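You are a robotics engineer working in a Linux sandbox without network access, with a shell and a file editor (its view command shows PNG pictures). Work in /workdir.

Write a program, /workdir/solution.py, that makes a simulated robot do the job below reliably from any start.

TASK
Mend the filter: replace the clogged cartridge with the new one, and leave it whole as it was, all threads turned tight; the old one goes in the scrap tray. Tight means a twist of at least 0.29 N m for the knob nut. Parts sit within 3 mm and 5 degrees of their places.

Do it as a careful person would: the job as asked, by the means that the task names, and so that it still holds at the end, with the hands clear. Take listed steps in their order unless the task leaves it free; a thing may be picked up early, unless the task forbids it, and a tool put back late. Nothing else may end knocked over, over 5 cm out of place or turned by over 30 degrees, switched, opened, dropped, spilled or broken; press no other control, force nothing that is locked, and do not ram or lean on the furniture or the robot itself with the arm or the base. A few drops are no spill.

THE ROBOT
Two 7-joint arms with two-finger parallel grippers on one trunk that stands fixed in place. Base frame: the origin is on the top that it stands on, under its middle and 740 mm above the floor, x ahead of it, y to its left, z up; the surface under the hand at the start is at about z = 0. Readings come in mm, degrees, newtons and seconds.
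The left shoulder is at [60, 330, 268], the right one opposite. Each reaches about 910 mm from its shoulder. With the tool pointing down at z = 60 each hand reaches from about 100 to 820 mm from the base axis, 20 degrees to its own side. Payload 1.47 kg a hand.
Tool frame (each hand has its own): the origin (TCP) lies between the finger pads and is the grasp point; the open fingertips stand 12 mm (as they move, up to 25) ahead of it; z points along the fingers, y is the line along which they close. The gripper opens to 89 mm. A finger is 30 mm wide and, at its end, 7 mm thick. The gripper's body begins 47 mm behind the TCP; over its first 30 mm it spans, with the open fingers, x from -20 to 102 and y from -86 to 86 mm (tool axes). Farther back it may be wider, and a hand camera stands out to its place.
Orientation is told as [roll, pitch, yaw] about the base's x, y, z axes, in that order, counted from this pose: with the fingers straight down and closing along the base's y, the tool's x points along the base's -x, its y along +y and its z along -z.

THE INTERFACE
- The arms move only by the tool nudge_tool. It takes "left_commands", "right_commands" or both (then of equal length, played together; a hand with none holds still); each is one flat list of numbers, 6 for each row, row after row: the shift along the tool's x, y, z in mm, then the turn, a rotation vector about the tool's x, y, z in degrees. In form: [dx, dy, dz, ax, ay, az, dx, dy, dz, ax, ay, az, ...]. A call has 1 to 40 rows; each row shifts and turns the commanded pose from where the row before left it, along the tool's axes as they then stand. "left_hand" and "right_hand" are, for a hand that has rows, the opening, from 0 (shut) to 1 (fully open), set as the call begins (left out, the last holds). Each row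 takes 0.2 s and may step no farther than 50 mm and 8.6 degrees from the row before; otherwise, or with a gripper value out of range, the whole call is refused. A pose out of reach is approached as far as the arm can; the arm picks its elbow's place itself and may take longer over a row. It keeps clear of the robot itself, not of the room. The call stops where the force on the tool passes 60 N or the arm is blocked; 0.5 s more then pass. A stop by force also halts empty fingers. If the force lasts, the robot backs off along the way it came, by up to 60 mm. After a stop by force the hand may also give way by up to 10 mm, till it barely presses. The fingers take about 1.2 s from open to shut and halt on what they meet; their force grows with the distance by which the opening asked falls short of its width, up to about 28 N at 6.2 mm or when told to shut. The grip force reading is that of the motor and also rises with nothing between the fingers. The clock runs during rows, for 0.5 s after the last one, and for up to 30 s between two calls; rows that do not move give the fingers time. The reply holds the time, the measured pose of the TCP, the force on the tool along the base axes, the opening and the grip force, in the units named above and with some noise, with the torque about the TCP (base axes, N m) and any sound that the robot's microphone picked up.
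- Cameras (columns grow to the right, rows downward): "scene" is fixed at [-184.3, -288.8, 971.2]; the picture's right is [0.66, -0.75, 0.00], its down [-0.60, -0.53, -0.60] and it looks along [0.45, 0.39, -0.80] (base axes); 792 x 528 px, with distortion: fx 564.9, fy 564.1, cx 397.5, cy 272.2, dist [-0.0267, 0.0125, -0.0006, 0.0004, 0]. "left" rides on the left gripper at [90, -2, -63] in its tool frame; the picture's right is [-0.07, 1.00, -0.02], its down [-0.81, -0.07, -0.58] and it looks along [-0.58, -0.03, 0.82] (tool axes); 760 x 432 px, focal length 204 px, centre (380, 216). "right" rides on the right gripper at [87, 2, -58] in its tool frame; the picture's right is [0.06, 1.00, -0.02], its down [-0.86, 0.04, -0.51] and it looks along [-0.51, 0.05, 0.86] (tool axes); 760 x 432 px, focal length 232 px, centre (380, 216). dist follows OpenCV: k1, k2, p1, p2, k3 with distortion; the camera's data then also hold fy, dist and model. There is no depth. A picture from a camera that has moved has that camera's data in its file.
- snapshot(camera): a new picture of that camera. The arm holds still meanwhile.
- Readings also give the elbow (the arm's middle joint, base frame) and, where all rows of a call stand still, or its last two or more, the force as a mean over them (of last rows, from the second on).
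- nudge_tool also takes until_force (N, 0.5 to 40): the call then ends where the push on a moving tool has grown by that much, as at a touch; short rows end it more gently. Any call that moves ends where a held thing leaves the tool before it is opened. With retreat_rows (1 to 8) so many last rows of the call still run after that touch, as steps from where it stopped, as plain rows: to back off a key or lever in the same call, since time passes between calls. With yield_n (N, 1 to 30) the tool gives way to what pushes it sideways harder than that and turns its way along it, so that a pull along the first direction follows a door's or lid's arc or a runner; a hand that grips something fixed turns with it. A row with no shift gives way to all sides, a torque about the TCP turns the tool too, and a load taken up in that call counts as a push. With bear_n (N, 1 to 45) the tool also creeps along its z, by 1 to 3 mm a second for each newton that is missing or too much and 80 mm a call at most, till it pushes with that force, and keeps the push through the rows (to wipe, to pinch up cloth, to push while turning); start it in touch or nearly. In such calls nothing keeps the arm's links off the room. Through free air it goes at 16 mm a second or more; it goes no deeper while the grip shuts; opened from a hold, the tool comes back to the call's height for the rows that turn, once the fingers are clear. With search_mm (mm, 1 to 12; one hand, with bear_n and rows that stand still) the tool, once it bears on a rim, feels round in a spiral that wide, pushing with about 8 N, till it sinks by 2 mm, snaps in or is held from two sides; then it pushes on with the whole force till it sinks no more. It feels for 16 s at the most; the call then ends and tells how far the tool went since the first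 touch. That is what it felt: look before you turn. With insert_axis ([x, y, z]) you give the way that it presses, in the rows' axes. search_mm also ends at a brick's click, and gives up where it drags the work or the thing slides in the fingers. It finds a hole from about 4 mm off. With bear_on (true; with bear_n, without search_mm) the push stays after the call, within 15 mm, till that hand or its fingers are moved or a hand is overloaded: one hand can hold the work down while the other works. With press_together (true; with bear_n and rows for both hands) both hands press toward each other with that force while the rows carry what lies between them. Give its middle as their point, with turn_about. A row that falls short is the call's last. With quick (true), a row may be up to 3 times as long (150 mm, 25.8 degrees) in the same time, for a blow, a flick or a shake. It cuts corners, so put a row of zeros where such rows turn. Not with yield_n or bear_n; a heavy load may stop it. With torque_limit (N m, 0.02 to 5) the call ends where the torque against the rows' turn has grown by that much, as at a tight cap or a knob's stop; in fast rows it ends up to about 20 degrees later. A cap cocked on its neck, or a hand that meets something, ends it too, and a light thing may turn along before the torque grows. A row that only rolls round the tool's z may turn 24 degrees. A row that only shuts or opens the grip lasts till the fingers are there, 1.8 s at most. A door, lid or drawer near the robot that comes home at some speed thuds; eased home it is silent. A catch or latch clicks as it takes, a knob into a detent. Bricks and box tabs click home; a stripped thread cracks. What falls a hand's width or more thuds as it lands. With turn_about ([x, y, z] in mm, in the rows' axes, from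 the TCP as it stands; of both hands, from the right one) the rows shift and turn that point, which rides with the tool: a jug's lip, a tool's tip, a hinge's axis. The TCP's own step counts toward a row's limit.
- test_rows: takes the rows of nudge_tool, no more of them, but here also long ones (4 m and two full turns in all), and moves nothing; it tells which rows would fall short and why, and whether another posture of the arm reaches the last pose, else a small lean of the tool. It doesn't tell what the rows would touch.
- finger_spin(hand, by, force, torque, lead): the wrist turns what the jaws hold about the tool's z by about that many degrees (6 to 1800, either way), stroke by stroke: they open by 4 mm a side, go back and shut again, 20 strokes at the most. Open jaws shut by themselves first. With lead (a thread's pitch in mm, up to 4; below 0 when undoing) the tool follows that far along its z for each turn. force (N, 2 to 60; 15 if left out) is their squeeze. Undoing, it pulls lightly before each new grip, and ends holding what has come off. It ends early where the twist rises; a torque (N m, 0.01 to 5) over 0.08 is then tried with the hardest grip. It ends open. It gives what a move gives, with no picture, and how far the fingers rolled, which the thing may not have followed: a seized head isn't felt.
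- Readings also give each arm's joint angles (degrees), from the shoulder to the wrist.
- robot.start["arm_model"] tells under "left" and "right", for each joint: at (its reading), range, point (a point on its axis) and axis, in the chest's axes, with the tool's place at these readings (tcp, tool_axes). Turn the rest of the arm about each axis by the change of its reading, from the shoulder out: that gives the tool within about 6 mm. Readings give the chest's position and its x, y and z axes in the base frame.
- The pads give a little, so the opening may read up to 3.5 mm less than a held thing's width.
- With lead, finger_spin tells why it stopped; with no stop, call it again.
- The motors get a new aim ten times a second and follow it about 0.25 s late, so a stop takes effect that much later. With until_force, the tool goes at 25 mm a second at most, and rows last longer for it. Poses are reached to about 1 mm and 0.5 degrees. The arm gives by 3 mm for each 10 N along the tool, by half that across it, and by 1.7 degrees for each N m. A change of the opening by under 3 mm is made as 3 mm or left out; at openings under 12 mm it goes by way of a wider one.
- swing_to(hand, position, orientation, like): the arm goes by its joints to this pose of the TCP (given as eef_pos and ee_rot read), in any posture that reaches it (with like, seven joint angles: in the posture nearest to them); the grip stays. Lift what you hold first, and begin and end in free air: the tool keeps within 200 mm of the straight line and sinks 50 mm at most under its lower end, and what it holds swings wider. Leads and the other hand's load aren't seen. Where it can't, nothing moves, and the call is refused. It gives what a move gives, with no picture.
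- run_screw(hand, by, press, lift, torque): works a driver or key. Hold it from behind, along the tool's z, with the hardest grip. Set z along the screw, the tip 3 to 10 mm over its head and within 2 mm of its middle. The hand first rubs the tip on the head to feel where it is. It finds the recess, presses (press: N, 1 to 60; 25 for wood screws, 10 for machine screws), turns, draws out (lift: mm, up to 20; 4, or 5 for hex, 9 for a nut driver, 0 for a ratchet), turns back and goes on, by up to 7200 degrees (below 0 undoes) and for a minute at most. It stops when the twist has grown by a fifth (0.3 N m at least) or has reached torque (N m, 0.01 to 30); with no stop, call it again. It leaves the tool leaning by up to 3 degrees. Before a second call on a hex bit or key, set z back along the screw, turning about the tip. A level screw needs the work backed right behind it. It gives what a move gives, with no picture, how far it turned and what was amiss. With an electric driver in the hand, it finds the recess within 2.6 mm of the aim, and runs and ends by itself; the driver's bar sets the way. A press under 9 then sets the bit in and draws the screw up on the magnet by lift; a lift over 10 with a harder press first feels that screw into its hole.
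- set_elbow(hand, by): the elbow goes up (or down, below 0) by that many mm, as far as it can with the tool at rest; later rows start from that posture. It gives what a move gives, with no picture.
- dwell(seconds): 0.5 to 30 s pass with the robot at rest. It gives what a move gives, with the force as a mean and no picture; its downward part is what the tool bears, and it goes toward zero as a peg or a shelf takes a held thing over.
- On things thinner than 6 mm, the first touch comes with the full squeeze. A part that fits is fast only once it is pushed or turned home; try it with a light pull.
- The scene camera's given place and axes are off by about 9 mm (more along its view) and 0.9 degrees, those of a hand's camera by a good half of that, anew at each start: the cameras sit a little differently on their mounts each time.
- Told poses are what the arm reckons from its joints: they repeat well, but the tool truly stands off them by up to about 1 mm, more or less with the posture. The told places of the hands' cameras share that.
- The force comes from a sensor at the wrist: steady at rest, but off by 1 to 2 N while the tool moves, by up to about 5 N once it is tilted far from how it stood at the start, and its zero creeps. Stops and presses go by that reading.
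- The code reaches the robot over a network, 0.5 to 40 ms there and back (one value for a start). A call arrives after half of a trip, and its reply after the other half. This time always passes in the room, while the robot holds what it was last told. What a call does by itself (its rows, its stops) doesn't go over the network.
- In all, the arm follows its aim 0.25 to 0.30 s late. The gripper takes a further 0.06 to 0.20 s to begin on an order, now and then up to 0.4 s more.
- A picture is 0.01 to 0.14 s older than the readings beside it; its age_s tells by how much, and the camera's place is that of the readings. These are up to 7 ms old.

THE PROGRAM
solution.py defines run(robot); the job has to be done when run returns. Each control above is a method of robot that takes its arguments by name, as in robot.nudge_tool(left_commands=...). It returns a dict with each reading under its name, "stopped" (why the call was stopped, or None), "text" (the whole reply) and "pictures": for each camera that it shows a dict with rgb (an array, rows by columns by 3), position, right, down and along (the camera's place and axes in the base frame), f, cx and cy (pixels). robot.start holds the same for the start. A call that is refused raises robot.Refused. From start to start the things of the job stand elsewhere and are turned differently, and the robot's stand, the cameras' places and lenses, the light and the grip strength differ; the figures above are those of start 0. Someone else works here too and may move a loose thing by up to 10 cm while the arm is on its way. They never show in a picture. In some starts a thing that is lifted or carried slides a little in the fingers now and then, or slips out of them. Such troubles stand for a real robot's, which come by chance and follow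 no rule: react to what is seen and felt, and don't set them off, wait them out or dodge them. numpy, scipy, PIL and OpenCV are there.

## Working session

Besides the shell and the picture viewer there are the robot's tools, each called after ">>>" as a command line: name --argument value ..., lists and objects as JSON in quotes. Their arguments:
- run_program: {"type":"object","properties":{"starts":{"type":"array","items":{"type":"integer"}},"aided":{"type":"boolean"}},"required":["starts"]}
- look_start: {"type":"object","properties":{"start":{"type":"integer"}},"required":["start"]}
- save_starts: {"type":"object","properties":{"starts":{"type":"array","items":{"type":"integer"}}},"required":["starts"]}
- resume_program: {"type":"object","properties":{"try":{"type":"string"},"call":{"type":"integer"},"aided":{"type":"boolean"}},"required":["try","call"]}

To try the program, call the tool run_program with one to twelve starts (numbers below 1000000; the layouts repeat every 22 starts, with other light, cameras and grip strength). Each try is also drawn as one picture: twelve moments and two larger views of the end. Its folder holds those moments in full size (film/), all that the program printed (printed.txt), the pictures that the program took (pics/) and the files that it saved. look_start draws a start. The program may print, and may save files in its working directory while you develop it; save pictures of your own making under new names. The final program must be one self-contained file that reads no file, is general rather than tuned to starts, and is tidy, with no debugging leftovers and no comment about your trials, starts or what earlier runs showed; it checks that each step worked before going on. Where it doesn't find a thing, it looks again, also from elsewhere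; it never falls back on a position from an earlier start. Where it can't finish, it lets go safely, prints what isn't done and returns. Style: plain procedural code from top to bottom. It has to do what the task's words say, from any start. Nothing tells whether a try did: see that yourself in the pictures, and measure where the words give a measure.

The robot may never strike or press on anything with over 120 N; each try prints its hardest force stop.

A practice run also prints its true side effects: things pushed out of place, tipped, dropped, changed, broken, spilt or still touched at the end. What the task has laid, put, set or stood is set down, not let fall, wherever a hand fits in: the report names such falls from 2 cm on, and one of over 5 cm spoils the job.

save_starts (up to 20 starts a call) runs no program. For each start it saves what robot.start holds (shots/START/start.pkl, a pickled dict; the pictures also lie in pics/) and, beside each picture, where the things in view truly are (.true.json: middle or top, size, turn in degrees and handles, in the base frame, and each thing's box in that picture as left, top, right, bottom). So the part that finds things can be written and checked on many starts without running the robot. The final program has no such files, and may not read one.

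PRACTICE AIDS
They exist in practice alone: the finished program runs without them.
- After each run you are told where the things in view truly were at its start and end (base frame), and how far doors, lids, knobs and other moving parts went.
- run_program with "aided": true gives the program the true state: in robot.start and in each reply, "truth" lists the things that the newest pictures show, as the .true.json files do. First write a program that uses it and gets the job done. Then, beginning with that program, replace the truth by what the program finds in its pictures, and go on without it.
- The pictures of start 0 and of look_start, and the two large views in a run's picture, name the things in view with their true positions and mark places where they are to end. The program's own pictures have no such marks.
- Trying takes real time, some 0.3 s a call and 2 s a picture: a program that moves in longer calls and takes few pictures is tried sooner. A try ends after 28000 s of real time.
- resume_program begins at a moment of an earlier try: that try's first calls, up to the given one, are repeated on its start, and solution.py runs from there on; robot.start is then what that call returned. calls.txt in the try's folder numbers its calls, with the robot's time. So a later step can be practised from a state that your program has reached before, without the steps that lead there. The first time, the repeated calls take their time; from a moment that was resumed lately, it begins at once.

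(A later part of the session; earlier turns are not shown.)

```bash
cd /workdir && python3 -c "
import json,pickle
for i in range(20):
    t=json.load(open(f'shots/{i}/pics/000_scene.true.json'))
    s=pickle.load(open(f'shots/{i}/start.pkl','rb'))
    print(i, s['pictures']['scene']['position'], s['left_eef_pos'], s['right_eef_pos'])
    for o in (t if isinstance(t,list) else t['things']): print('   ',o)
"
```

```text
0 [-184.3 -288.8  971.2] [490.5, 373.6, 345.2] [381.8, -86.2, 394.2]
    {'name': 'filter housing', 'centre': [163.0, 69.0, 74.0], 'size': [186.0, 102.0, 149.0], 'yaw': -71.0, 'tilt': 0, 'foot_top_z': [0.0, 148.0], 'box': [319, 328, 429, 410]}
    {'name': 'new cartridge', 'centre': [308.0, 149.0, 41.0], 'size': [50.0, 50.0, 82.0], 'yaw': -78.0, 'tilt': 0, 'foot_top_z': [0.0, 82.0], 'box': [382, 265, 408, 309]}
    {'name': 'filter cover', 'centre': [163.0, 69.0, 102.0], 'size': [77.0, 77.0, 64.0], 'yaw': -71.0, 'tilt': 0, 'foot_top_z': [70.0, 135.0], 'box': [351, 326, 395, 370]}
    {'name': 'knob nut', 'centre': [163.0, 69.0, 146.0], 'size': [41.0, 41.0, 22.0], 'yaw': 73.0, 'tilt': 0, 'foot_top_z': [135.0, 157.0], 'box': [360, 317, 384, 340]}
    {'name': 'clogged cartridge', 'centre': [163.0, 69.0, 65.0], 'size': [50.0, 50.0, 82.0], 'yaw': -71.0, 'tilt': 0, 'foot_top_z': [24.0, 106.0], 'box': [358, 333, 387, 364]}
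    {'name': 'tray', 'top': [266.0, -178.0, 4.0], 'size': [163.0, 121.0], 'yaw': -82.0}
    {'name': 'leaflet', 'centre': [579.0, 371.0, 132.0], 'size': [420.0, 193.0, 265.0], 'yaw': -87.0, 'tilt': 0, 'foot_top_z': [0.0, 265.0], 'box': [312, 49, 504, 245]}
    {'name': 'scrap tray', 'centre': [266.0, -178.0, 17.0], 'size': [169.0, 127.0, 35.0], 'yaw': -82.0, 'tilt': 0, 'foot_top_z': [0.0, 35.0], 'box': [457, 358, 573, 466]}
1 [ -91.6  -50.  1051. ] [458.1, 470.2, 359.2] [461.9, 28.0, 318.9]
    {'name': 'filter housing', 'centre': [213.0, 128.0, 73.0], 'size': [187.0, 103.0, 150.0], 'yaw': -94.0, 'tilt': 0, 'foot_top_z': [-2.0, 148.0], 'box': [306, 276, 408, 359]}
    {'name': 'new cartridge', 'centre': [212.0, 271.0, 39.0], 'size': [51.0, 51.0, 82.0], 'yaw': 93.0, 'tilt': 0, 'foot_top_z': [-2.0, 80.0], 'box': [278, 264, 308, 302]}
    {'name': 'filter cover', 'centre': [213.0, 128.0, 101.0], 'size': [78.0, 78.0, 65.0], 'yaw': -94.0, 'tilt': 0, 'foot_top_z': [69.0, 133.0], 'box': [336, 282, 376, 325]}
    {'name': 'knob nut', 'centre': [213.0, 128.0, 146.0], 'size': [41.0, 41.0, 22.0], 'yaw': 55.0, 'tilt': 0, 'foot_top_z': [135.0, 158.0], 'box': [343, 279, 367, 301]}
    {'name': 'clogged cartridge', 'centre': [213.0, 128.0, 63.0], 'size': [51.0, 51.0, 82.0], 'yaw': -94.0, 'tilt': 0, 'foot_top_z': [22.0, 104.0], 'box': [342, 292, 369, 318]}
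    {'name': 'tray', 'top': [260.0, -184.0, 2.0], 'size': [173.0, 115.0], 'yaw': -85.0}
    {'name': 'leaflet', 'centre': [456.0, 217.0, 130.0], 'size': [420.0, 193.0, 265.0], 'yaw': -91.0, 'tilt': 0, 'foot_top_z': [-2.0, 263.0], 'box': [266, 77, 486, 280]}
    {'name': 'scrap tray', 'centre': [260.0, -184.0, 15.0], 'size': [179.0, 120.0, 34.0], 'yaw': -85.0, 'tilt': 0, 'foot_top_z': [-2.0, 31.0], 'box': [457, 316, 562, 402]}
2 [-380.  -488.7 1231.2] [366.1, 139.4, 375.8] [453.2, -236.7, 310.4]
    {'name': 'filter housing', 'centre': [242.0, -23.0, 69.0], 'size': [199.0, 109.0, 159.0], 'yaw': -138.0, 'tilt': 0, 'foot_top_z': [-10.0, 149.0], 'box': [389, 299, 447, 384]}
    {'name': 'new cartridge', 'centre': [161.0, 140.0, 34.0], 'size': [54.0, 54.0, 87.0], 'yaw': -130.0, 'tilt': 0, 'foot_top_z': [-10.0, 77.0], 'box': [317, 290, 345, 335]}
    {'name': 'filter cover', 'centre': [242.0, -23.0, 100.0], 'size': [82.0, 82.0, 68.0], 'yaw': -138.0, 'tilt': 0, 'foot_top_z': [65.0, 134.0], 'box': [398, 296, 439, 339]}
    {'name': 'knob nut', 'centre': [242.0, -23.0, 147.0], 'size': [44.0, 44.0, 24.0], 'yaw': -56.0, 'tilt': 0, 'foot_top_z': [135.0, 159.0], 'box': [408, 285, 431, 307]}
    {'name': 'clogged cartridge', 'centre': [242.0, -23.0, 60.0], 'size': [54.0, 54.0, 87.0], 'yaw': -138.0, 'tilt': 0, 'foot_top_z': [16.0, 103.0], 'box': [405, 302, 433, 333]}
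    {'name': 'tray', 'top': [323.0, -219.0, -6.0], 'size': [164.0, 120.0], 'yaw': -92.0}
    {'name': 'scrap tray', 'centre': [323.0, -219.0, 9.0], 'size': [170.0, 126.0, 37.0], 'yaw': -92.0, 'tilt': 0, 'foot_top_z': [-10.0, 27.0], 'box': [468, 317, 571, 405]}
    {'name': 'leaflet', 'centre': [532.0, 331.0, 123.0], 'size': [420.0, 193.0, 265.0], 'yaw': -93.0, 'tilt': 0, 'foot_top_z': [-10.0, 255.0], 'box': [292, 53, 469, 252]}
3 [ -17.5 -607.5  886.5] [527.0, 83.9, 342.8] [432.2, -347.9, 311.3]
    {'name': 'filter housing', 'centre': [280.0, -111.0, 69.0], 'size': [187.0, 103.0, 150.0], 'yaw': -142.0, 'tilt': 0, 'foot_top_z': [-6.0, 144.0], 'box': [417, 291, 518, 386]}
    {'name': 'new cartridge', 'centre': [194.0, 305.0, 35.0], 'size': [51.0, 51.0, 82.0], 'yaw': 58.0, 'tilt': 0, 'foot_top_z': [-6.0, 76.0], 'box': [347, 154, 373, 198]}
    {'name': 'filter cover', 'centre': [280.0, -111.0, 98.0], 'size': [78.0, 78.0, 65.0], 'yaw': -142.0, 'tilt': 0, 'foot_top_z': [65.0, 130.0], 'box': [450, 281, 497, 330]}
    {'name': 'knob nut', 'centre': [280.0, -111.0, 143.0], 'size': [41.0, 41.0, 22.0], 'yaw': 80.0, 'tilt': 0, 'foot_top_z': [132.0, 154.0], 'box': [465, 270, 490, 295]}
    {'name': 'clogged cartridge', 'centre': [280.0, -111.0, 60.0], 'size': [51.0, 51.0, 82.0], 'yaw': -142.0, 'tilt': 0, 'foot_top_z': [18.0, 101.0], 'box': [457, 289, 490, 324]}
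    {'name': 'tray', 'top': [236.0, -335.0, -2.0], 'size': [163.0, 115.0], 'yaw': -99.0}
    {'name': 'leaflet', 'centre': [599.0, 190.0, 127.0], 'size': [420.0, 193.0, 265.0], 'yaw': -83.0, 'tilt': 0, 'foot_top_z': [-6.0, 259.0], 'box': [467, 23, 680, 266]}
    {'name': 'scrap tray', 'centre': [236.0, -335.0, 13.0], 'size': [169.0, 121.0, 38.0], 'yaw': -99.0, 'tilt': 0, 'foot_top_z': [-6.0, 32.0], 'box': [450, 393, 555, 511]}
4 [ -56.4 -134.9 1072.1] [382.2, 83.1, 352.8] [406.0, -222.5, 326.8]
    {'name': 'filter housing', 'centre': [249.0, -29.0, 70.0], 'size': [199.0, 109.0, 159.0], 'yaw': -83.0, 'tilt': 0, 'foot_top_z': [-10.0, 149.0], 'box': [308, 263, 439, 348]}
    {'name': 'new cartridge', 'centre': [238.0, 133.0, 34.0], 'size': [54.0, 54.0, 87.0], 'yaw': 18.0, 'tilt': 0, 'foot_top_z': [-10.0, 78.0], 'box': [257, 249, 297, 297]}
    {'name': 'filter cover', 'centre': [249.0, -29.0, 100.0], 'size': [82.0, 82.0, 68.0], 'yaw': -83.0, 'tilt': 0, 'foot_top_z': [66.0, 134.0], 'box': [348, 259, 401, 317]}
    {'name': 'knob nut', 'centre': [249.0, -29.0, 147.0], 'size': [44.0, 44.0, 24.0], 'yaw': 89.0, 'tilt': 0, 'foot_top_z': [135.0, 159.0], 'box': [360, 258, 390, 289]}
    {'name': 'clogged cartridge', 'centre': [249.0, -29.0, 60.0], 'size': [54.0, 54.0, 87.0], 'yaw': -83.0, 'tilt': 0, 'foot_top_z': [16.0, 103.0], 'box': [357, 274, 392, 309]}
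    {'name': 'tray', 'top': [281.0, -292.0, -6.0], 'size': [171.0, 128.0], 'yaw': -83.0}
    {'name': 'scrap tray', 'centre': [281.0, -292.0, 7.0], 'size': [177.0, 134.0, 33.0], 'yaw': -83.0, 'tilt': 0, 'foot_top_z': [-10.0, 23.0], 'box': [475, 284, 596, 387]}
    {'name': 'leaflet', 'centre': [561.0, 252.0, 123.0], 'size': [420.0, 193.0, 265.0], 'yaw': -85.0, 'tilt': 0, 'foot_top_z': [-10.0, 256.0], 'box': [146, -8, 409, 174]}
5 [  99.1 -717.2  523.1] [332.2, 207.3, 361.2] [316.9, -47.3, 391.8]
    {'name': 'filter housing', 'centre': [348.0, 95.0, 74.0], 'size': [192.0, 106.0, 154.0], 'yaw': -147.0, 'tilt': 0, 'foot_top_z': [-2.0, 151.0], 'box': [356, 236, 494, 345]}
    {'name': 'new cartridge', 'centre': [191.0, 145.0, 40.0], 'size': [52.0, 52.0, 84.0], 'yaw': -68.0, 'tilt': 0, 'foot_top_z': [-2.0, 82.0], 'box': [296, 243, 334, 310]}
    {'name': 'filter cover', 'centre': [348.0, 95.0, 104.0], 'size': [80.0, 80.0, 66.0], 'yaw': -147.0, 'tilt': 0, 'foot_top_z': [71.0, 137.0], 'box': [401, 217, 456, 276]}
    {'name': 'knob nut', 'centre': [348.0, 95.0, 149.0], 'size': [42.0, 42.0, 23.0], 'yaw': -172.0, 'tilt': 0, 'foot_top_z': [138.0, 161.0], 'box': [416, 198, 444, 221]}
    {'name': 'clogged cartridge', 'centre': [348.0, 95.0, 65.0], 'size': [52.0, 52.0, 84.0], 'yaw': -147.0, 'tilt': 0, 'foot_top_z': [22.0, 107.0], 'box': [411, 233, 448, 267]}
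    {'name': 'tray', 'top': [302.0, -153.0, 2.0], 'size': [167.0, 120.0], 'yaw': -87.0}
    {'name': 'scrap tray', 'centre': [302.0, -153.0, 15.0], 'size': [173.0, 125.0, 35.0], 'yaw': -87.0, 'tilt': 0, 'foot_top_z': [-2.0, 33.0], 'box': [377, 347, 531, 483]}
    {'name': 'leaflet', 'centre': [592.0, 377.0, 130.0], 'size': [420.0, 193.0, 265.0], 'yaw': -77.0, 'tilt': 0, 'foot_top_z': [-2.0, 263.0], 'box': [413, 53, 632, 273]}
6 [-89.7 -16.1 779.6] [462.8, -16.7, 346.7] [372.8, -458.7, 387.9]
    {'name': 'filter housing', 'centre': [301.0, -112.0, 71.0], 'size': [190.0, 104.0, 152.0], 'yaw': -35.0, 'tilt': 0, 'foot_top_z': [-5.0, 147.0], 'box': [334, 232, 417, 323]}
    {'name': 'new cartridge', 'centre': [222.0, 76.0, 36.0], 'size': [51.0, 51.0, 84.0], 'yaw': -3.0, 'tilt': 0, 'foot_top_z': [-5.0, 78.0], 'box': [266, 298, 303, 340]}
    {'name': 'filter cover', 'centre': [301.0, -112.0, 100.0], 'size': [79.0, 79.0, 66.0], 'yaw': -35.0, 'tilt': 0, 'foot_top_z': [67.0, 132.0], 'box': [357, 232, 398, 275]}
    {'name': 'knob nut', 'centre': [301.0, -112.0, 144.0], 'size': [42.0, 42.0, 23.0], 'yaw': -35.0, 'tilt': 0, 'foot_top_z': [132.0, 155.0], 'box': [365, 222, 390, 245]}
    {'name': 'clogged cartridge', 'centre': [301.0, -112.0, 61.0], 'size': [51.0, 51.0, 84.0], 'yaw': -35.0, 'tilt': 0, 'foot_top_z': [19.0, 103.0], 'box': [364, 239, 391, 269]}
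    {'name': 'tray', 'top': [251.0, -337.0, -2.0], 'size': [153.0, 134.0], 'yaw': -88.0}
    {'name': 'leaflet', 'centre': [565.0, 128.0, 127.0], 'size': [420.0, 193.0, 265.0], 'yaw': -90.0, 'tilt': 0, 'foot_top_z': [-5.0, 260.0], 'box': [93, 63, 349, 245]}
    {'name': 'scrap tray', 'centre': [251.0, -337.0, 11.0], 'size': [158.0, 140.0, 33.0], 'yaw': -88.0, 'tilt': 0, 'foot_top_z': [-5.0, 28.0], 'box': [444, 235, 519, 314]}
7 [-172.1  286.4  851.1] [380.6, 262.9, 339.6] [364.3, -142.4, 426.2]
    {'name': 'filter housing', 'centre': [265.0, 54.0, 78.0], 'size': [198.0, 109.0, 158.0], 'yaw': -85.0, 'tilt': 0, 'foot_top_z': [-1.0, 157.0], 'box': [327, 348, 490, 483]}
    {'name': 'new cartridge', 'centre': [389.0, 252.0, 42.0], 'size': [53.0, 53.0, 87.0], 'yaw': 170.0, 'tilt': 0, 'foot_top_z': [-1.0, 86.0], 'box': [210, 354, 262, 422]}
    {'name': 'filter cover', 'centre': [265.0, 54.0, 108.0], 'size': [82.0, 82.0, 68.0], 'yaw': -85.0, 'tilt': 0, 'foot_top_z': [74.0, 142.0], 'box': [378, 347, 442, 415]}
    {'name': 'knob nut', 'centre': [265.0, 54.0, 154.0], 'size': [44.0, 44.0, 24.0], 'yaw': -85.0, 'tilt': 0, 'foot_top_z': [142.0, 166.0], 'box': [393, 332, 426, 367]}
    {'name': 'clogged cartridge', 'centre': [265.0, 54.0, 68.0], 'size': [53.0, 53.0, 87.0], 'yaw': -85.0, 'tilt': 0, 'foot_top_z': [24.0, 112.0], 'box': [388, 360, 431, 405]}
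    {'name': 'tray', 'top': [278.0, -274.0, 3.0], 'size': [155.0, 128.0], 'yaw': -80.0}
    {'name': 'leaflet', 'centre': [591.0, 139.0, 131.0], 'size': [420.0, 193.0, 265.0], 'yaw': -78.0, 'tilt': 0, 'foot_top_z': [-1.0, 264.0], 'box': [75, 79, 405, 391]}
    {'name': 'scrap tray', 'centre': [278.0, -274.0, 16.0], 'size': [161.0, 134.0, 34.0], 'yaw': -80.0, 'tilt': 0, 'foot_top_z': [-1.0, 33.0], 'box': [529, 260, 664, 373]}
8 [ 344.3 -636.   699.8] [390.4, 355.7, 361.3] [318.7, -32.9, 397.3]
    {'name': 'filter housing', 'centre': [191.0, 73.0, 71.0], 'size': [190.0, 105.0, 152.0], 'yaw': -79.0, 'tilt': 0, 'foot_top_z': [-5.0, 147.0], 'box': [372, 202, 438, 294]}
    {'name': 'new cartridge', 'centre': [222.0, 220.0, 37.0], 'size': [51.0, 51.0, 84.0], 'yaw': 20.0, 'tilt': 0, 'foot_top_z': [-5.0, 79.0], 'box': [426, 155, 458, 210]}
    {'name': 'filter cover', 'centre': [191.0, 73.0, 100.0], 'size': [79.0, 79.0, 66.0], 'yaw': -79.0, 'tilt': 0, 'foot_top_z': [67.0, 133.0], 'box': [382, 185, 432, 236]}
    {'name': 'knob nut', 'centre': [191.0, 73.0, 146.0], 'size': [42.0, 42.0, 23.0], 'yaw': 54.0, 'tilt': 0, 'foot_top_z': [134.0, 157.0], 'box': [395, 166, 421, 190]}
    {'name': 'clogged cartridge', 'centre': [191.0, 73.0, 61.0], 'size': [51.0, 51.0, 84.0], 'yaw': -79.0, 'tilt': 0, 'foot_top_z': [20.0, 103.0], 'box': [391, 194, 424, 229]}
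    {'name': 'tray', 'top': [285.0, -188.0, -1.0], 'size': [175.0, 124.0], 'yaw': -86.0}
    {'name': 'leaflet', 'centre': [464.0, 414.0, 127.0], 'size': [420.0, 193.0, 265.0], 'yaw': -64.0, 'tilt': 0, 'foot_top_z': [-5.0, 260.0], 'box': [495, -10, 708, 236]}
    {'name': 'scrap tray', 'centre': [285.0, -188.0, 13.0], 'size': [181.0, 130.0, 37.0], 'yaw': -86.0, 'tilt': 0, 'foot_top_z': [-5.0, 32.0], 'box': [372, 320, 485, 458]}
9 [ -66.6 -414.3  847.6] [346.2, 183.1, 379.4] [353.8, -167.9, 362.0]
    {'name': 'filter housing', 'centre': [302.0, 32.0, 68.0], 'size': [185.0, 102.0, 148.0], 'yaw': -75.0, 'tilt': 0, 'foot_top_z': [-6.0, 142.0], 'box': [335, 283, 457, 380]}
    {'name': 'new cartridge', 'centre': [414.0, 144.0, 35.0], 'size': [50.0, 50.0, 81.0], 'yaw': 95.0, 'tilt': 0, 'foot_top_z': [-6.0, 75.0], 'box': [392, 221, 422, 271]}
    {'name': 'filter cover', 'centre': [302.0, 32.0, 96.0], 'size': [77.0, 77.0, 64.0], 'yaw': -75.0, 'tilt': 0, 'foot_top_z': [64.0, 128.0], 'box': [373, 276, 421, 326]}
    {'name': 'knob nut', 'centre': [302.0, 32.0, 140.0], 'size': [41.0, 41.0, 22.0], 'yaw': -115.0, 'tilt': 0, 'foot_top_z': [129.0, 151.0], 'box': [384, 261, 411, 288]}
    {'name': 'clogged cartridge', 'centre': [302.0, 32.0, 59.0], 'size': [50.0, 50.0, 81.0], 'yaw': -75.0, 'tilt': 0, 'foot_top_z': [18.0, 99.0], 'box': [381, 283, 413, 318]}
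    {'name': 'tray', 'top': [289.0, -207.0, -2.0], 'size': [167.0, 117.0], 'yaw': -112.0}
    {'name': 'scrap tray', 'centre': [289.0, -207.0, 12.0], 'size': [173.0, 123.0, 37.0], 'yaw': -112.0, 'tilt': 0, 'foot_top_z': [-6.0, 31.0], 'box': [434, 372, 555, 506]}
    {'name': 'leaflet', 'centre': [627.0, 164.0, 127.0], 'size': [420.0, 193.0, 265.0], 'yaw': -87.0, 'tilt': 0, 'foot_top_z': [-6.0, 259.0], 'box': [378, 31, 566, 294]}
10 [ -57.3   38.5 1071.3] [359.6, 155.1, 364.6] [375.9, -110.3, 314.4]
    {'name': 'filter housing', 'centre': [325.0, 36.0, 70.0], 'size': [191.0, 105.0, 153.0], 'yaw': -43.0, 'tilt': 0, 'foot_top_z': [-7.0, 146.0], 'box': [312, 133, 419, 239]}
    {'name': 'new cartridge', 'centre': [90.0, 198.0, 35.0], 'size': [52.0, 52.0, 84.0], 'yaw': -14.0, 'tilt': 0, 'foot_top_z': [-7.0, 77.0], 'box': [255, 288, 292, 323]}
    {'name': 'filter cover', 'centre': [325.0, 36.0, 99.0], 'size': [79.0, 79.0, 66.0], 'yaw': -43.0, 'tilt': 0, 'foot_top_z': [66.0, 132.0], 'box': [344, 145, 388, 194]}
    {'name': 'knob nut', 'centre': [325.0, 36.0, 144.0], 'size': [42.0, 42.0, 23.0], 'yaw': -108.0, 'tilt': 0, 'foot_top_z': [133.0, 156.0], 'box': [353, 142, 378, 168]}
    {'name': 'clogged cartridge', 'centre': [325.0, 36.0, 60.0], 'size': [52.0, 52.0, 84.0], 'yaw': -43.0, 'tilt': 0, 'foot_top_z': [18.0, 102.0], 'box': [351, 157, 381, 187]}
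    {'name': 'tray', 'top': [283.0, -186.0, -3.0], 'size': [162.0, 126.0], 'yaw': -100.0}
    {'name': 'scrap tray', 'centre': [283.0, -186.0, 12.0], 'size': [168.0, 133.0, 37.0], 'yaw': -100.0, 'tilt': 0, 'foot_top_z': [-7.0, 30.0], 'box': [434, 161, 534, 246]}
    {'name': 'leaflet', 'centre': [559.0, 225.0, 126.0], 'size': [420.0, 193.0, 265.0], 'yaw': -79.0, 'tilt': 0, 'foot_top_z': [-7.0, 259.0], 'box': [117, -29, 383, 139]}
11 [-231.7 -463.7  796.4] [368.2, 280.3, 353.7] [375.5, -111.9, 312.1]
    {'name': 'filter housing', 'centre': [202.0, 42.0, 70.0], 'size': [190.0, 104.0, 152.0], 'yaw': 5.0, 'tilt': 0, 'foot_top_z': [-6.0, 146.0], 'box': [373, 308, 495, 408]}
    {'name': 'new cartridge', 'centre': [222.0, 277.0, 36.0], 'size': [51.0, 51.0, 83.0], 'yaw': -87.0, 'tilt': 0, 'foot_top_z': [-6.0, 77.0], 'box': [342, 229, 373, 283]}
    {'name': 'filter cover', 'centre': [202.0, 42.0, 99.0], 'size': [79.0, 79.0, 65.0], 'yaw': 5.0, 'tilt': 0, 'foot_top_z': [66.0, 131.0], 'box': [406, 294, 458, 346]}
    {'name': 'knob nut', 'centre': [202.0, 42.0, 145.0], 'size': [42.0, 42.0, 23.0], 'yaw': -5.0, 'tilt': 0, 'foot_top_z': [134.0, 156.0], 'box': [421, 275, 447, 302]}
    {'name': 'clogged cartridge', 'centre': [202.0, 42.0, 60.0], 'size': [51.0, 51.0, 83.0], 'yaw': 5.0, 'tilt': 0, 'foot_top_z': [19.0, 102.0], 'box': [416, 302, 450, 339]}
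    {'name': 'tray', 'top': [210.0, -211.0, -2.0], 'size': [160.0, 119.0], 'yaw': -104.0}
    {'name': 'leaflet', 'centre': [545.0, 238.0, 127.0], 'size': [420.0, 193.0, 265.0], 'yaw': -87.0, 'tilt': 0, 'foot_top_z': [-6.0, 259.0], 'box': [399, 53, 615, 296]}
    {'name': 'scrap tray', 'centre': [210.0, -211.0, 13.0], 'size': [166.0, 124.0, 37.0], 'yaw': -104.0, 'tilt': 0, 'foot_top_z': [-6.0, 31.0], 'box': [536, 394, 564, 401]}
12 [ 107.  -217.6 1056.7] [373.7, 116.8, 367.6] [383.5, -259.4, 307.2]
    {'name': 'filter housing', 'centre': [222.0, -39.0, 69.0], 'size': [194.0, 107.0, 155.0], 'yaw': -76.0, 'tilt': 0, 'foot_top_z': [-9.0, 146.0], 'box': [360, 249, 466, 356]}
    {'name': 'new cartridge', 'centre': [295.0, 301.0, 34.0], 'size': [52.0, 52.0, 85.0], 'yaw': -24.0, 'tilt': 0, 'foot_top_z': [-9.0, 77.0], 'box': [351, 116, 379, 159]}
    {'name': 'filter cover', 'centre': [222.0, -39.0, 98.0], 'size': [80.0, 80.0, 67.0], 'yaw': -76.0, 'tilt': 0, 'foot_top_z': [65.0, 132.0], 'box': [391, 268, 435, 316]}
    {'name': 'knob nut', 'centre': [222.0, -39.0, 145.0], 'size': [43.0, 43.0, 23.0], 'yaw': 8.0, 'tilt': 0, 'foot_top_z': [133.0, 157.0], 'box': [402, 270, 426, 297]}
    {'name': 'clogged cartridge', 'centre': [222.0, -39.0, 59.0], 'size': [52.0, 52.0, 85.0], 'yaw': -76.0, 'tilt': 0, 'foot_top_z': [17.0, 102.0], 'box': [399, 281, 428, 309]}
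    {'name': 'tray', 'top': [266.0, -310.0, -5.0], 'size': [173.0, 120.0], 'yaw': -93.0}
    {'name': 'scrap tray', 'centre': [266.0, -310.0, 8.0], 'size': [179.0, 126.0, 32.0], 'yaw': -93.0, 'tilt': 0, 'foot_top_z': [-9.0, 24.0], 'box': [453, 359, 557, 479]}
    {'name': 'leaflet', 'centre': [554.0, 230.0, 124.0], 'size': [420.0, 193.0, 265.0], 'yaw': -70.0, 'tilt': 0, 'foot_top_z': [-9.0, 257.0], 'box': [389, 7, 630, 214]}
13 [147.5 733.9 684.7] [376.9, 106.0, 325.8] [362.9, -147.0, 367.5]
    {'name': 'filter housing', 'centre': [336.0, -8.0, 73.0], 'size': [198.0, 109.0, 159.0], 'yaw': -34.0, 'tilt': 0, 'foot_top_z': [-6.0, 153.0], 'box': [337, 276, 477, 389]}
    {'name': 'new cartridge', 'centre': [295.0, 158.0, 38.0], 'size': [54.0, 54.0, 87.0], 'yaw': 95.0, 'tilt': 0, 'foot_top_z': [-6.0, 81.0], 'box': [379, 363, 423, 441]}
    {'name': 'filter cover', 'centre': [336.0, -8.0, 104.0], 'size': [82.0, 82.0, 68.0], 'yaw': -34.0, 'tilt': 0, 'foot_top_z': [69.0, 138.0], 'box': [377, 258, 435, 316]}
    {'name': 'knob nut', 'centre': [336.0, -8.0, 150.0], 'size': [44.0, 44.0, 24.0], 'yaw': 92.0, 'tilt': 0, 'foot_top_z': [138.0, 162.0], 'box': [392, 235, 422, 262]}
    {'name': 'clogged cartridge', 'centre': [336.0, -8.0, 63.0], 'size': [54.0, 54.0, 87.0], 'yaw': -34.0, 'tilt': 0, 'foot_top_z': [20.0, 107.0], 'box': [387, 268, 425, 308]}
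    {'name': 'tray', 'top': [262.0, -283.0, -2.0], 'size': [173.0, 130.0], 'yaw': -101.0}
    {'name': 'leaflet', 'centre': [624.0, 168.0, 127.0], 'size': [420.0, 193.0, 265.0], 'yaw': -91.0, 'tilt': 0, 'foot_top_z': [-6.0, 259.0], 'box': [-28, 136, 298, 520]}
    {'name': 'scrap tray', 'centre': [262.0, -283.0, 10.0], 'size': [180.0, 137.0, 32.0], 'yaw': -101.0, 'tilt': 0, 'foot_top_z': [-6.0, 26.0], 'box': [433, 200, 538, 280]}
14 [-442.8 -641.6  966.7] [365.2, 141.2, 367.6] [372.1, -122.3, 360.3]
    {'name': 'filter housing', 'centre': [291.0, 0.0, 76.0], 'size': [204.0, 112.0, 163.0], 'yaw': -93.0, 'tilt': 0, 'foot_top_z': [-5.0, 158.0], 'box': [349, 287, 447, 354]}
    {'name': 'new cartridge', 'centre': [352.0, 202.0, 40.0], 'size': [55.0, 55.0, 90.0], 'yaw': 96.0, 'tilt': 0, 'foot_top_z': [-5.0, 84.0], 'box': [339, 233, 365, 280]}
    {'name': 'filter cover', 'centre': [291.0, 0.0, 107.0], 'size': [85.0, 85.0, 70.0], 'yaw': -93.0, 'tilt': 0, 'foot_top_z': [72.0, 142.0], 'box': [382, 272, 426, 317]}
    {'name': 'knob nut', 'centre': [291.0, 0.0, 155.0], 'size': [45.0, 45.0, 24.0], 'yaw': 130.0, 'tilt': 0, 'foot_top_z': [143.0, 168.0], 'box': [392, 258, 417, 277]}
    {'name': 'clogged cartridge', 'centre': [291.0, 0.0, 66.0], 'size': [55.0, 55.0, 90.0], 'yaw': -93.0, 'tilt': 0, 'foot_top_z': [21.0, 111.0], 'box': [389, 280, 418, 310]}
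    {'name': 'tray', 'top': [304.0, -220.0, -1.0], 'size': [177.0, 122.0], 'yaw': -89.0}
    {'name': 'leaflet', 'centre': [555.0, 172.0, 127.0], 'size': [420.0, 193.0, 265.0], 'yaw': -94.0, 'tilt': 0, 'foot_top_z': [-5.0, 260.0], 'box': [334, 110, 521, 299]}
    {'name': 'scrap tray', 'centre': [304.0, -220.0, 12.0], 'size': [183.0, 128.0, 35.0], 'yaw': -89.0, 'tilt': 0, 'foot_top_z': [-5.0, 30.0], 'box': [513, 365, 557, 427]}
15 [-684.3  994.6 1344.5] [366.0, 139.5, 399.6] [372.6, -120.7, 401.1]
    {'name': 'filter housing', 'centre': [264.0, 20.0, 72.0], 'size': [201.0, 111.0, 161.0], 'yaw': -102.0, 'tilt': 0, 'foot_top_z': [-9.0, 152.0], 'box': [406, 264, 470, 305]}
    {'name': 'new cartridge', 'centre': [223.0, 180.0, 36.0], 'size': [54.0, 54.0, 89.0], 'yaw': -74.0, 'tilt': 0, 'foot_top_z': [-9.0, 80.0]}
    {'name': 'filter cover', 'centre': [264.0, 20.0, 103.0], 'size': [83.0, 83.0, 69.0], 'yaw': -102.0, 'tilt': 0, 'foot_top_z': [68.0, 137.0], 'box': [413, 252, 445, 285]}
    {'name': 'knob nut', 'centre': [264.0, 20.0, 149.0], 'size': [44.0, 44.0, 24.0], 'yaw': -102.0, 'tilt': 0, 'foot_top_z': [137.0, 161.0], 'box': [421, 241, 438, 257]}
    {'name': 'clogged cartridge', 'centre': [264.0, 20.0, 62.0], 'size': [54.0, 54.0, 89.0], 'yaw': -102.0, 'tilt': 0, 'foot_top_z': [18.0, 106.0], 'box': [418, 257, 440, 280]}
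    {'name': 'tray', 'top': [265.0, -259.0, -4.0], 'size': [161.0, 117.0], 'yaw': -85.0}
    {'name': 'leaflet', 'centre': [404.0, 395.0, 124.0], 'size': [420.0, 193.0, 265.0], 'yaw': -83.0, 'tilt': 0, 'foot_top_z': [-9.0, 257.0], 'box': [177, 203, 360, 406]}
    {'name': 'scrap tray', 'centre': [265.0, -259.0, 9.0], 'size': [167.0, 122.0, 36.0], 'yaw': -85.0, 'tilt': 0, 'foot_top_z': [-9.0, 27.0], 'box': [465, 218, 533, 271]}
16 [ 131.1 -704.7  703.9] [377.6, 106.2, 341.3] [370.2, -129.3, 347.5]
    {'name': 'filter housing', 'centre': [357.0, -17.0, 77.0], 'size': [199.0, 109.0, 159.0], 'yaw': -86.0, 'tilt': 0, 'foot_top_z': [-3.0, 156.0], 'box': [357, 262, 461, 364]}
    {'name': 'new cartridge', 'centre': [176.0, 252.0, 41.0], 'size': [54.0, 54.0, 87.0], 'yaw': 35.0, 'tilt': 0, 'foot_top_z': [-3.0, 85.0], 'box': [255, 195, 289, 249]}
    {'name': 'filter cover', 'centre': [357.0, -17.0, 107.0], 'size': [82.0, 82.0, 69.0], 'yaw': -86.0, 'tilt': 0, 'foot_top_z': [73.0, 141.0], 'box': [381, 244, 433, 297]}
    {'name': 'knob nut', 'centre': [357.0, -17.0, 153.0], 'size': [44.0, 44.0, 24.0], 'yaw': -86.0, 'tilt': 0, 'foot_top_z': [141.0, 165.0], 'box': [393, 225, 422, 249]}
    {'name': 'clogged cartridge', 'centre': [357.0, -17.0, 67.0], 'size': [54.0, 54.0, 87.0], 'yaw': -86.0, 'tilt': 0, 'foot_top_z': [23.0, 110.0], 'box': [390, 254, 425, 290]}
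    {'name': 'tray', 'top': [318.0, -242.0, 1.0], 'size': [168.0, 122.0], 'yaw': -81.0}
    {'name': 'leaflet', 'centre': [542.0, 172.0, 130.0], 'size': [420.0, 193.0, 265.0], 'yaw': -73.0, 'tilt': 0, 'foot_top_z': [-3.0, 262.0], 'box': [369, 94, 597, 312]}
    {'name': 'scrap tray', 'centre': [318.0, -242.0, 16.0], 'size': [174.0, 128.0, 37.0], 'yaw': -81.0, 'tilt': 0, 'foot_top_z': [-3.0, 34.0], 'box': [362, 355, 502, 495]}
17 [-178.4 -448.8  825.6] [365.6, 139.5, 356.2] [350.9, -173.4, 415.7]
    {'name': 'filter housing', 'centre': [306.0, -35.0, 73.0], 'size': [186.0, 102.0, 149.0], 'yaw': -140.0, 'tilt': 0, 'foot_top_z': [-1.0, 147.0], 'box': [406, 306, 485, 418]}
    {'name': 'new cartridge', 'centre': [271.0, 164.0, 39.0], 'size': [50.0, 50.0, 82.0], 'yaw': 14.0, 'tilt': 0, 'foot_top_z': [-1.0, 80.0], 'box': [326, 251, 360, 310]}
    {'name': 'filter cover', 'centre': [306.0, -35.0, 101.0], 'size': [77.0, 77.0, 64.0], 'yaw': -140.0, 'tilt': 0, 'foot_top_z': [69.0, 133.0], 'box': [423, 293, 479, 352]}
    {'name': 'knob nut', 'centre': [306.0, -35.0, 145.0], 'size': [41.0, 41.0, 22.0], 'yaw': -140.0, 'tilt': 0, 'foot_top_z': [133.0, 156.0], 'box': [440, 278, 469, 306]}
    {'name': 'clogged cartridge', 'centre': [306.0, -35.0, 64.0], 'size': [50.0, 50.0, 82.0], 'yaw': -140.0, 'tilt': 0, 'foot_top_z': [23.0, 105.0], 'box': [432, 302, 470, 343]}
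    {'name': 'tray', 'top': [291.0, -239.0, 3.0], 'size': [165.0, 129.0], 'yaw': -88.0}
    {'name': 'leaflet', 'centre': [588.0, 209.0, 131.0], 'size': [420.0, 193.0, 265.0], 'yaw': -88.0, 'tilt': 0, 'foot_top_z': [-1.0, 264.0], 'box': [348, 36, 600, 287]}
    {'name': 'scrap tray', 'centre': [291.0, -239.0, 17.0], 'size': [171.0, 135.0, 37.0], 'yaw': -88.0, 'tilt': 0, 'foot_top_z': [-1.0, 35.0], 'box': [471, 380, 607, 488]}
18 [-317.  -426.4  775.3] [384.6, 77.6, 309.5] [434.1, -330.6, 309.0]
    {'name': 'filter housing', 'centre': [280.0, -54.0, 66.0], 'size': [190.0, 104.0, 152.0], 'yaw': -84.0, 'tilt': 0, 'foot_top_z': [-10.0, 142.0], 'box': [399, 319, 528, 409]}
    {'name': 'new cartridge', 'centre': [162.0, 285.0, 32.0], 'size': [51.0, 51.0, 83.0], 'yaw': -5.0, 'tilt': 0, 'foot_top_z': [-10.0, 74.0], 'box': [253, 268, 288, 321]}
    {'name': 'filter cover', 'centre': [280.0, -54.0, 95.0], 'size': [79.0, 79.0, 65.0], 'yaw': -84.0, 'tilt': 0, 'foot_top_z': [62.0, 128.0], 'box': [441, 300, 491, 352]}
    {'name': 'knob nut', 'centre': [280.0, -54.0, 141.0], 'size': [42.0, 42.0, 23.0], 'yaw': 55.0, 'tilt': 0, 'foot_top_z': [129.0, 152.0], 'box': [455, 284, 483, 308]}
    {'name': 'clogged cartridge', 'centre': [280.0, -54.0, 57.0], 'size': [51.0, 51.0, 83.0], 'yaw': -84.0, 'tilt': 0, 'foot_top_z': [15.0, 98.0], 'box': [450, 308, 483, 345]}
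    {'name': 'tray', 'top': [258.0, -261.0, -6.0], 'size': [164.0, 120.0], 'yaw': -84.0}
    {'name': 'leaflet', 'centre': [524.0, 170.0, 123.0], 'size': [420.0, 193.0, 265.0], 'yaw': -104.0, 'tilt': 0, 'foot_top_z': [-10.0, 256.0], 'box': [351, 82, 558, 316]}
    {'name': 'scrap tray', 'centre': [258.0, -261.0, 9.0], 'size': [170.0, 126.0, 37.0], 'yaw': -84.0, 'tilt': 0, 'foot_top_z': [-10.0, 27.0], 'box': [502, 375, 572, 426]}
19 [152.9 818.2 546.5] [462.1, -20.5, 323.8] [433.5, -330.0, 323.1]
    {'name': 'filter housing', 'centre': [142.0, -49.0, 76.0], 'size': [195.0, 107.0, 156.0], 'yaw': -118.0, 'tilt': 0, 'foot_top_z': [-2.0, 154.0], 'box': [382, 248, 481, 353]}
    {'name': 'new cartridge', 'centre': [331.0, -153.0, 41.0], 'size': [53.0, 53.0, 86.0], 'yaw': -109.0, 'tilt': 0, 'foot_top_z': [-2.0, 84.0], 'box': [316, 226, 349, 286]}
    {'name': 'filter cover', 'centre': [142.0, -49.0, 106.0], 'size': [81.0, 81.0, 67.0], 'yaw': -118.0, 'tilt': 0, 'foot_top_z': [72.0, 139.0], 'box': [418, 231, 471, 285]}
    {'name': 'knob nut', 'centre': [142.0, -49.0, 152.0], 'size': [43.0, 43.0, 23.0], 'yaw': -12.0, 'tilt': 0, 'foot_top_z': [140.0, 163.0], 'box': [431, 211, 460, 234]}
    {'name': 'clogged cartridge', 'centre': [142.0, -49.0, 66.0], 'size': [53.0, 53.0, 86.0], 'yaw': -118.0, 'tilt': 0, 'foot_top_z': [23.0, 109.0], 'box': [427, 244, 463, 277]}
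    {'name': 'tray', 'top': [204.0, -360.0, 2.0], 'size': [160.0, 120.0], 'yaw': -95.0}
    {'name': 'leaflet', 'centre': [486.0, 170.0, 131.0], 'size': [420.0, 193.0, 265.0], 'yaw': -102.0, 'tilt': 0, 'foot_top_z': [-2.0, 263.0], 'box': [-16, 148, 310, 539]}
    {'name': 'scrap tray', 'centre': [204.0, -360.0, 15.0], 'size': [166.0, 126.0, 33.0], 'yaw': -95.0, 'tilt': 0, 'foot_top_z': [-2.0, 31.0], 'box': [375, 197, 447, 247]}
```

>>> save_starts --starts '[20,21,22,23,24,25,26,27,28,29,30,31,32,33,34,35,36,37,38,39]'

```text
shots/20: start.pkl, pics/000_scene.true.json, pics/000_right.true.json, pics/000_left.true.json
shots/21: start.pkl, pics/000_scene.true.json, pics/000_right.true.json, pics/000_left.true.json
shots/22: start.pkl, pics/000_scene.true.json, pics/000_right.true.json, pics/000_left.true.json
shots/23: start.pkl, pics/000_scene.true.json, pics/000_right.true.json, pics/000_left.true.json
shots/24: start.pkl, pics/000_scene.true.json, pics/000_right.true.json, pics/000_left.true.json
shots/25: start.pkl, pics/000_scene.true.json, pics/000_right.true.json, pics/000_left.true.json
shots/26: start.pkl, pics/000_scene.true.json, pics/000_right.true.json, pics/000_left.true.json
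shots/27: start.pkl, pics/000_scene.true.json, pics/000_right.true.json, pics/000_left.true.json
shots/28: start.pkl, pics/000_scene.true.json, pics/000_right.true.json, pics/000_left.true.json
shots/29: start.pkl, pics/000_scene.true.json, pics/000_right.true.json, pics/000_left.true.json
shots/30: start.pkl, pics/000_scene.true.json, pics/000_right.true.json, pics/000_left.true.json
shots/31: start.pkl, pics/000_scene.true.json, pics/000_right.true.json, pics/000_left.true.json
shots/32: start.pkl, pics/000_scene.true.json, pics/000_right.true.json, pics/000_left.true.json
shots/33: start.pkl, pics/000_scene.true.json, pics/000_right.true.json, pics/000_left.true.json
shots/34: start.pkl, pics/000_scene.true.json, pics/000_right.true.json, pics/000_left.true.json
shots/35: start.pkl, pics/000_scene.true.json, pics/000_right.true.json, pics/000_left.true.json
shots/36: start.pkl, pics/000_scene.true.json, pics/000_right.true.json, pics/000_left.true.json
shots/37: start.pkl, pics/000_scene.true.json, pics/000_right.true.json, pics/000_left.true.json
shots/38: start.pkl, pics/000_scene.true.json, pics/000_right.true.json, pics/000_left.true.json
shots/39: start.pkl, pics/000_scene.true.json, pics/000_right.true.json, pics/000_left.true.json
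```

```bash
cd /workdir && mkdir -p view && cat > mont.py <<'E'
import sys,cv2,numpy as np
def montage(files,cols,out,scale=1.0):
    ims=[cv2.imread(f) if isinstance(f,str) else f for f in files]
    ims=[cv2.resize(i,None,fx=scale,fy=scale,interpolation=cv2.INTER_AREA if scale<1 else cv2.INTER_CUBIC) for i in ims]
    h=max(i.shape[0] for i in ims); w=max(i.shape[1] for i in ims)
    rows=(len(ims)+cols-1)//cols
    M=np.zeros((rows*h,cols*w,3),np.uint8)
    for k,i in enumerate(ims):
        M[(k//cols)*h:(k//cols)*h+i.shape[0],(k%cols)*w:(k%cols)*w+i.shape[1]]=i
        if isinstance(files[k],str): cv2.putText(M,files[k][-34:],((k%cols)*w+3,(k//cols)*h+12),0,0.4,(0,255,255),1)
    cv2.imwrite(out,M)
if __name__=='__main__':
    montage(sys.argv[4:],int(sys.argv[2]),sys.argv[1],float(sys.argv[3]))
E
python3 mont.py view/a.png 3 0.8 $(for i in 0 1 2 3 4 5 6 7 8; do echo shots/$i/pics/000_scene.png; done)
python3 mont.py view/b.png 3 0.8 $(for i in 9 10 11 12 13 14 15 16 17 18 19; do echo shots/$i/pics/000_scene.png; done)
```

```text
(no output)
```

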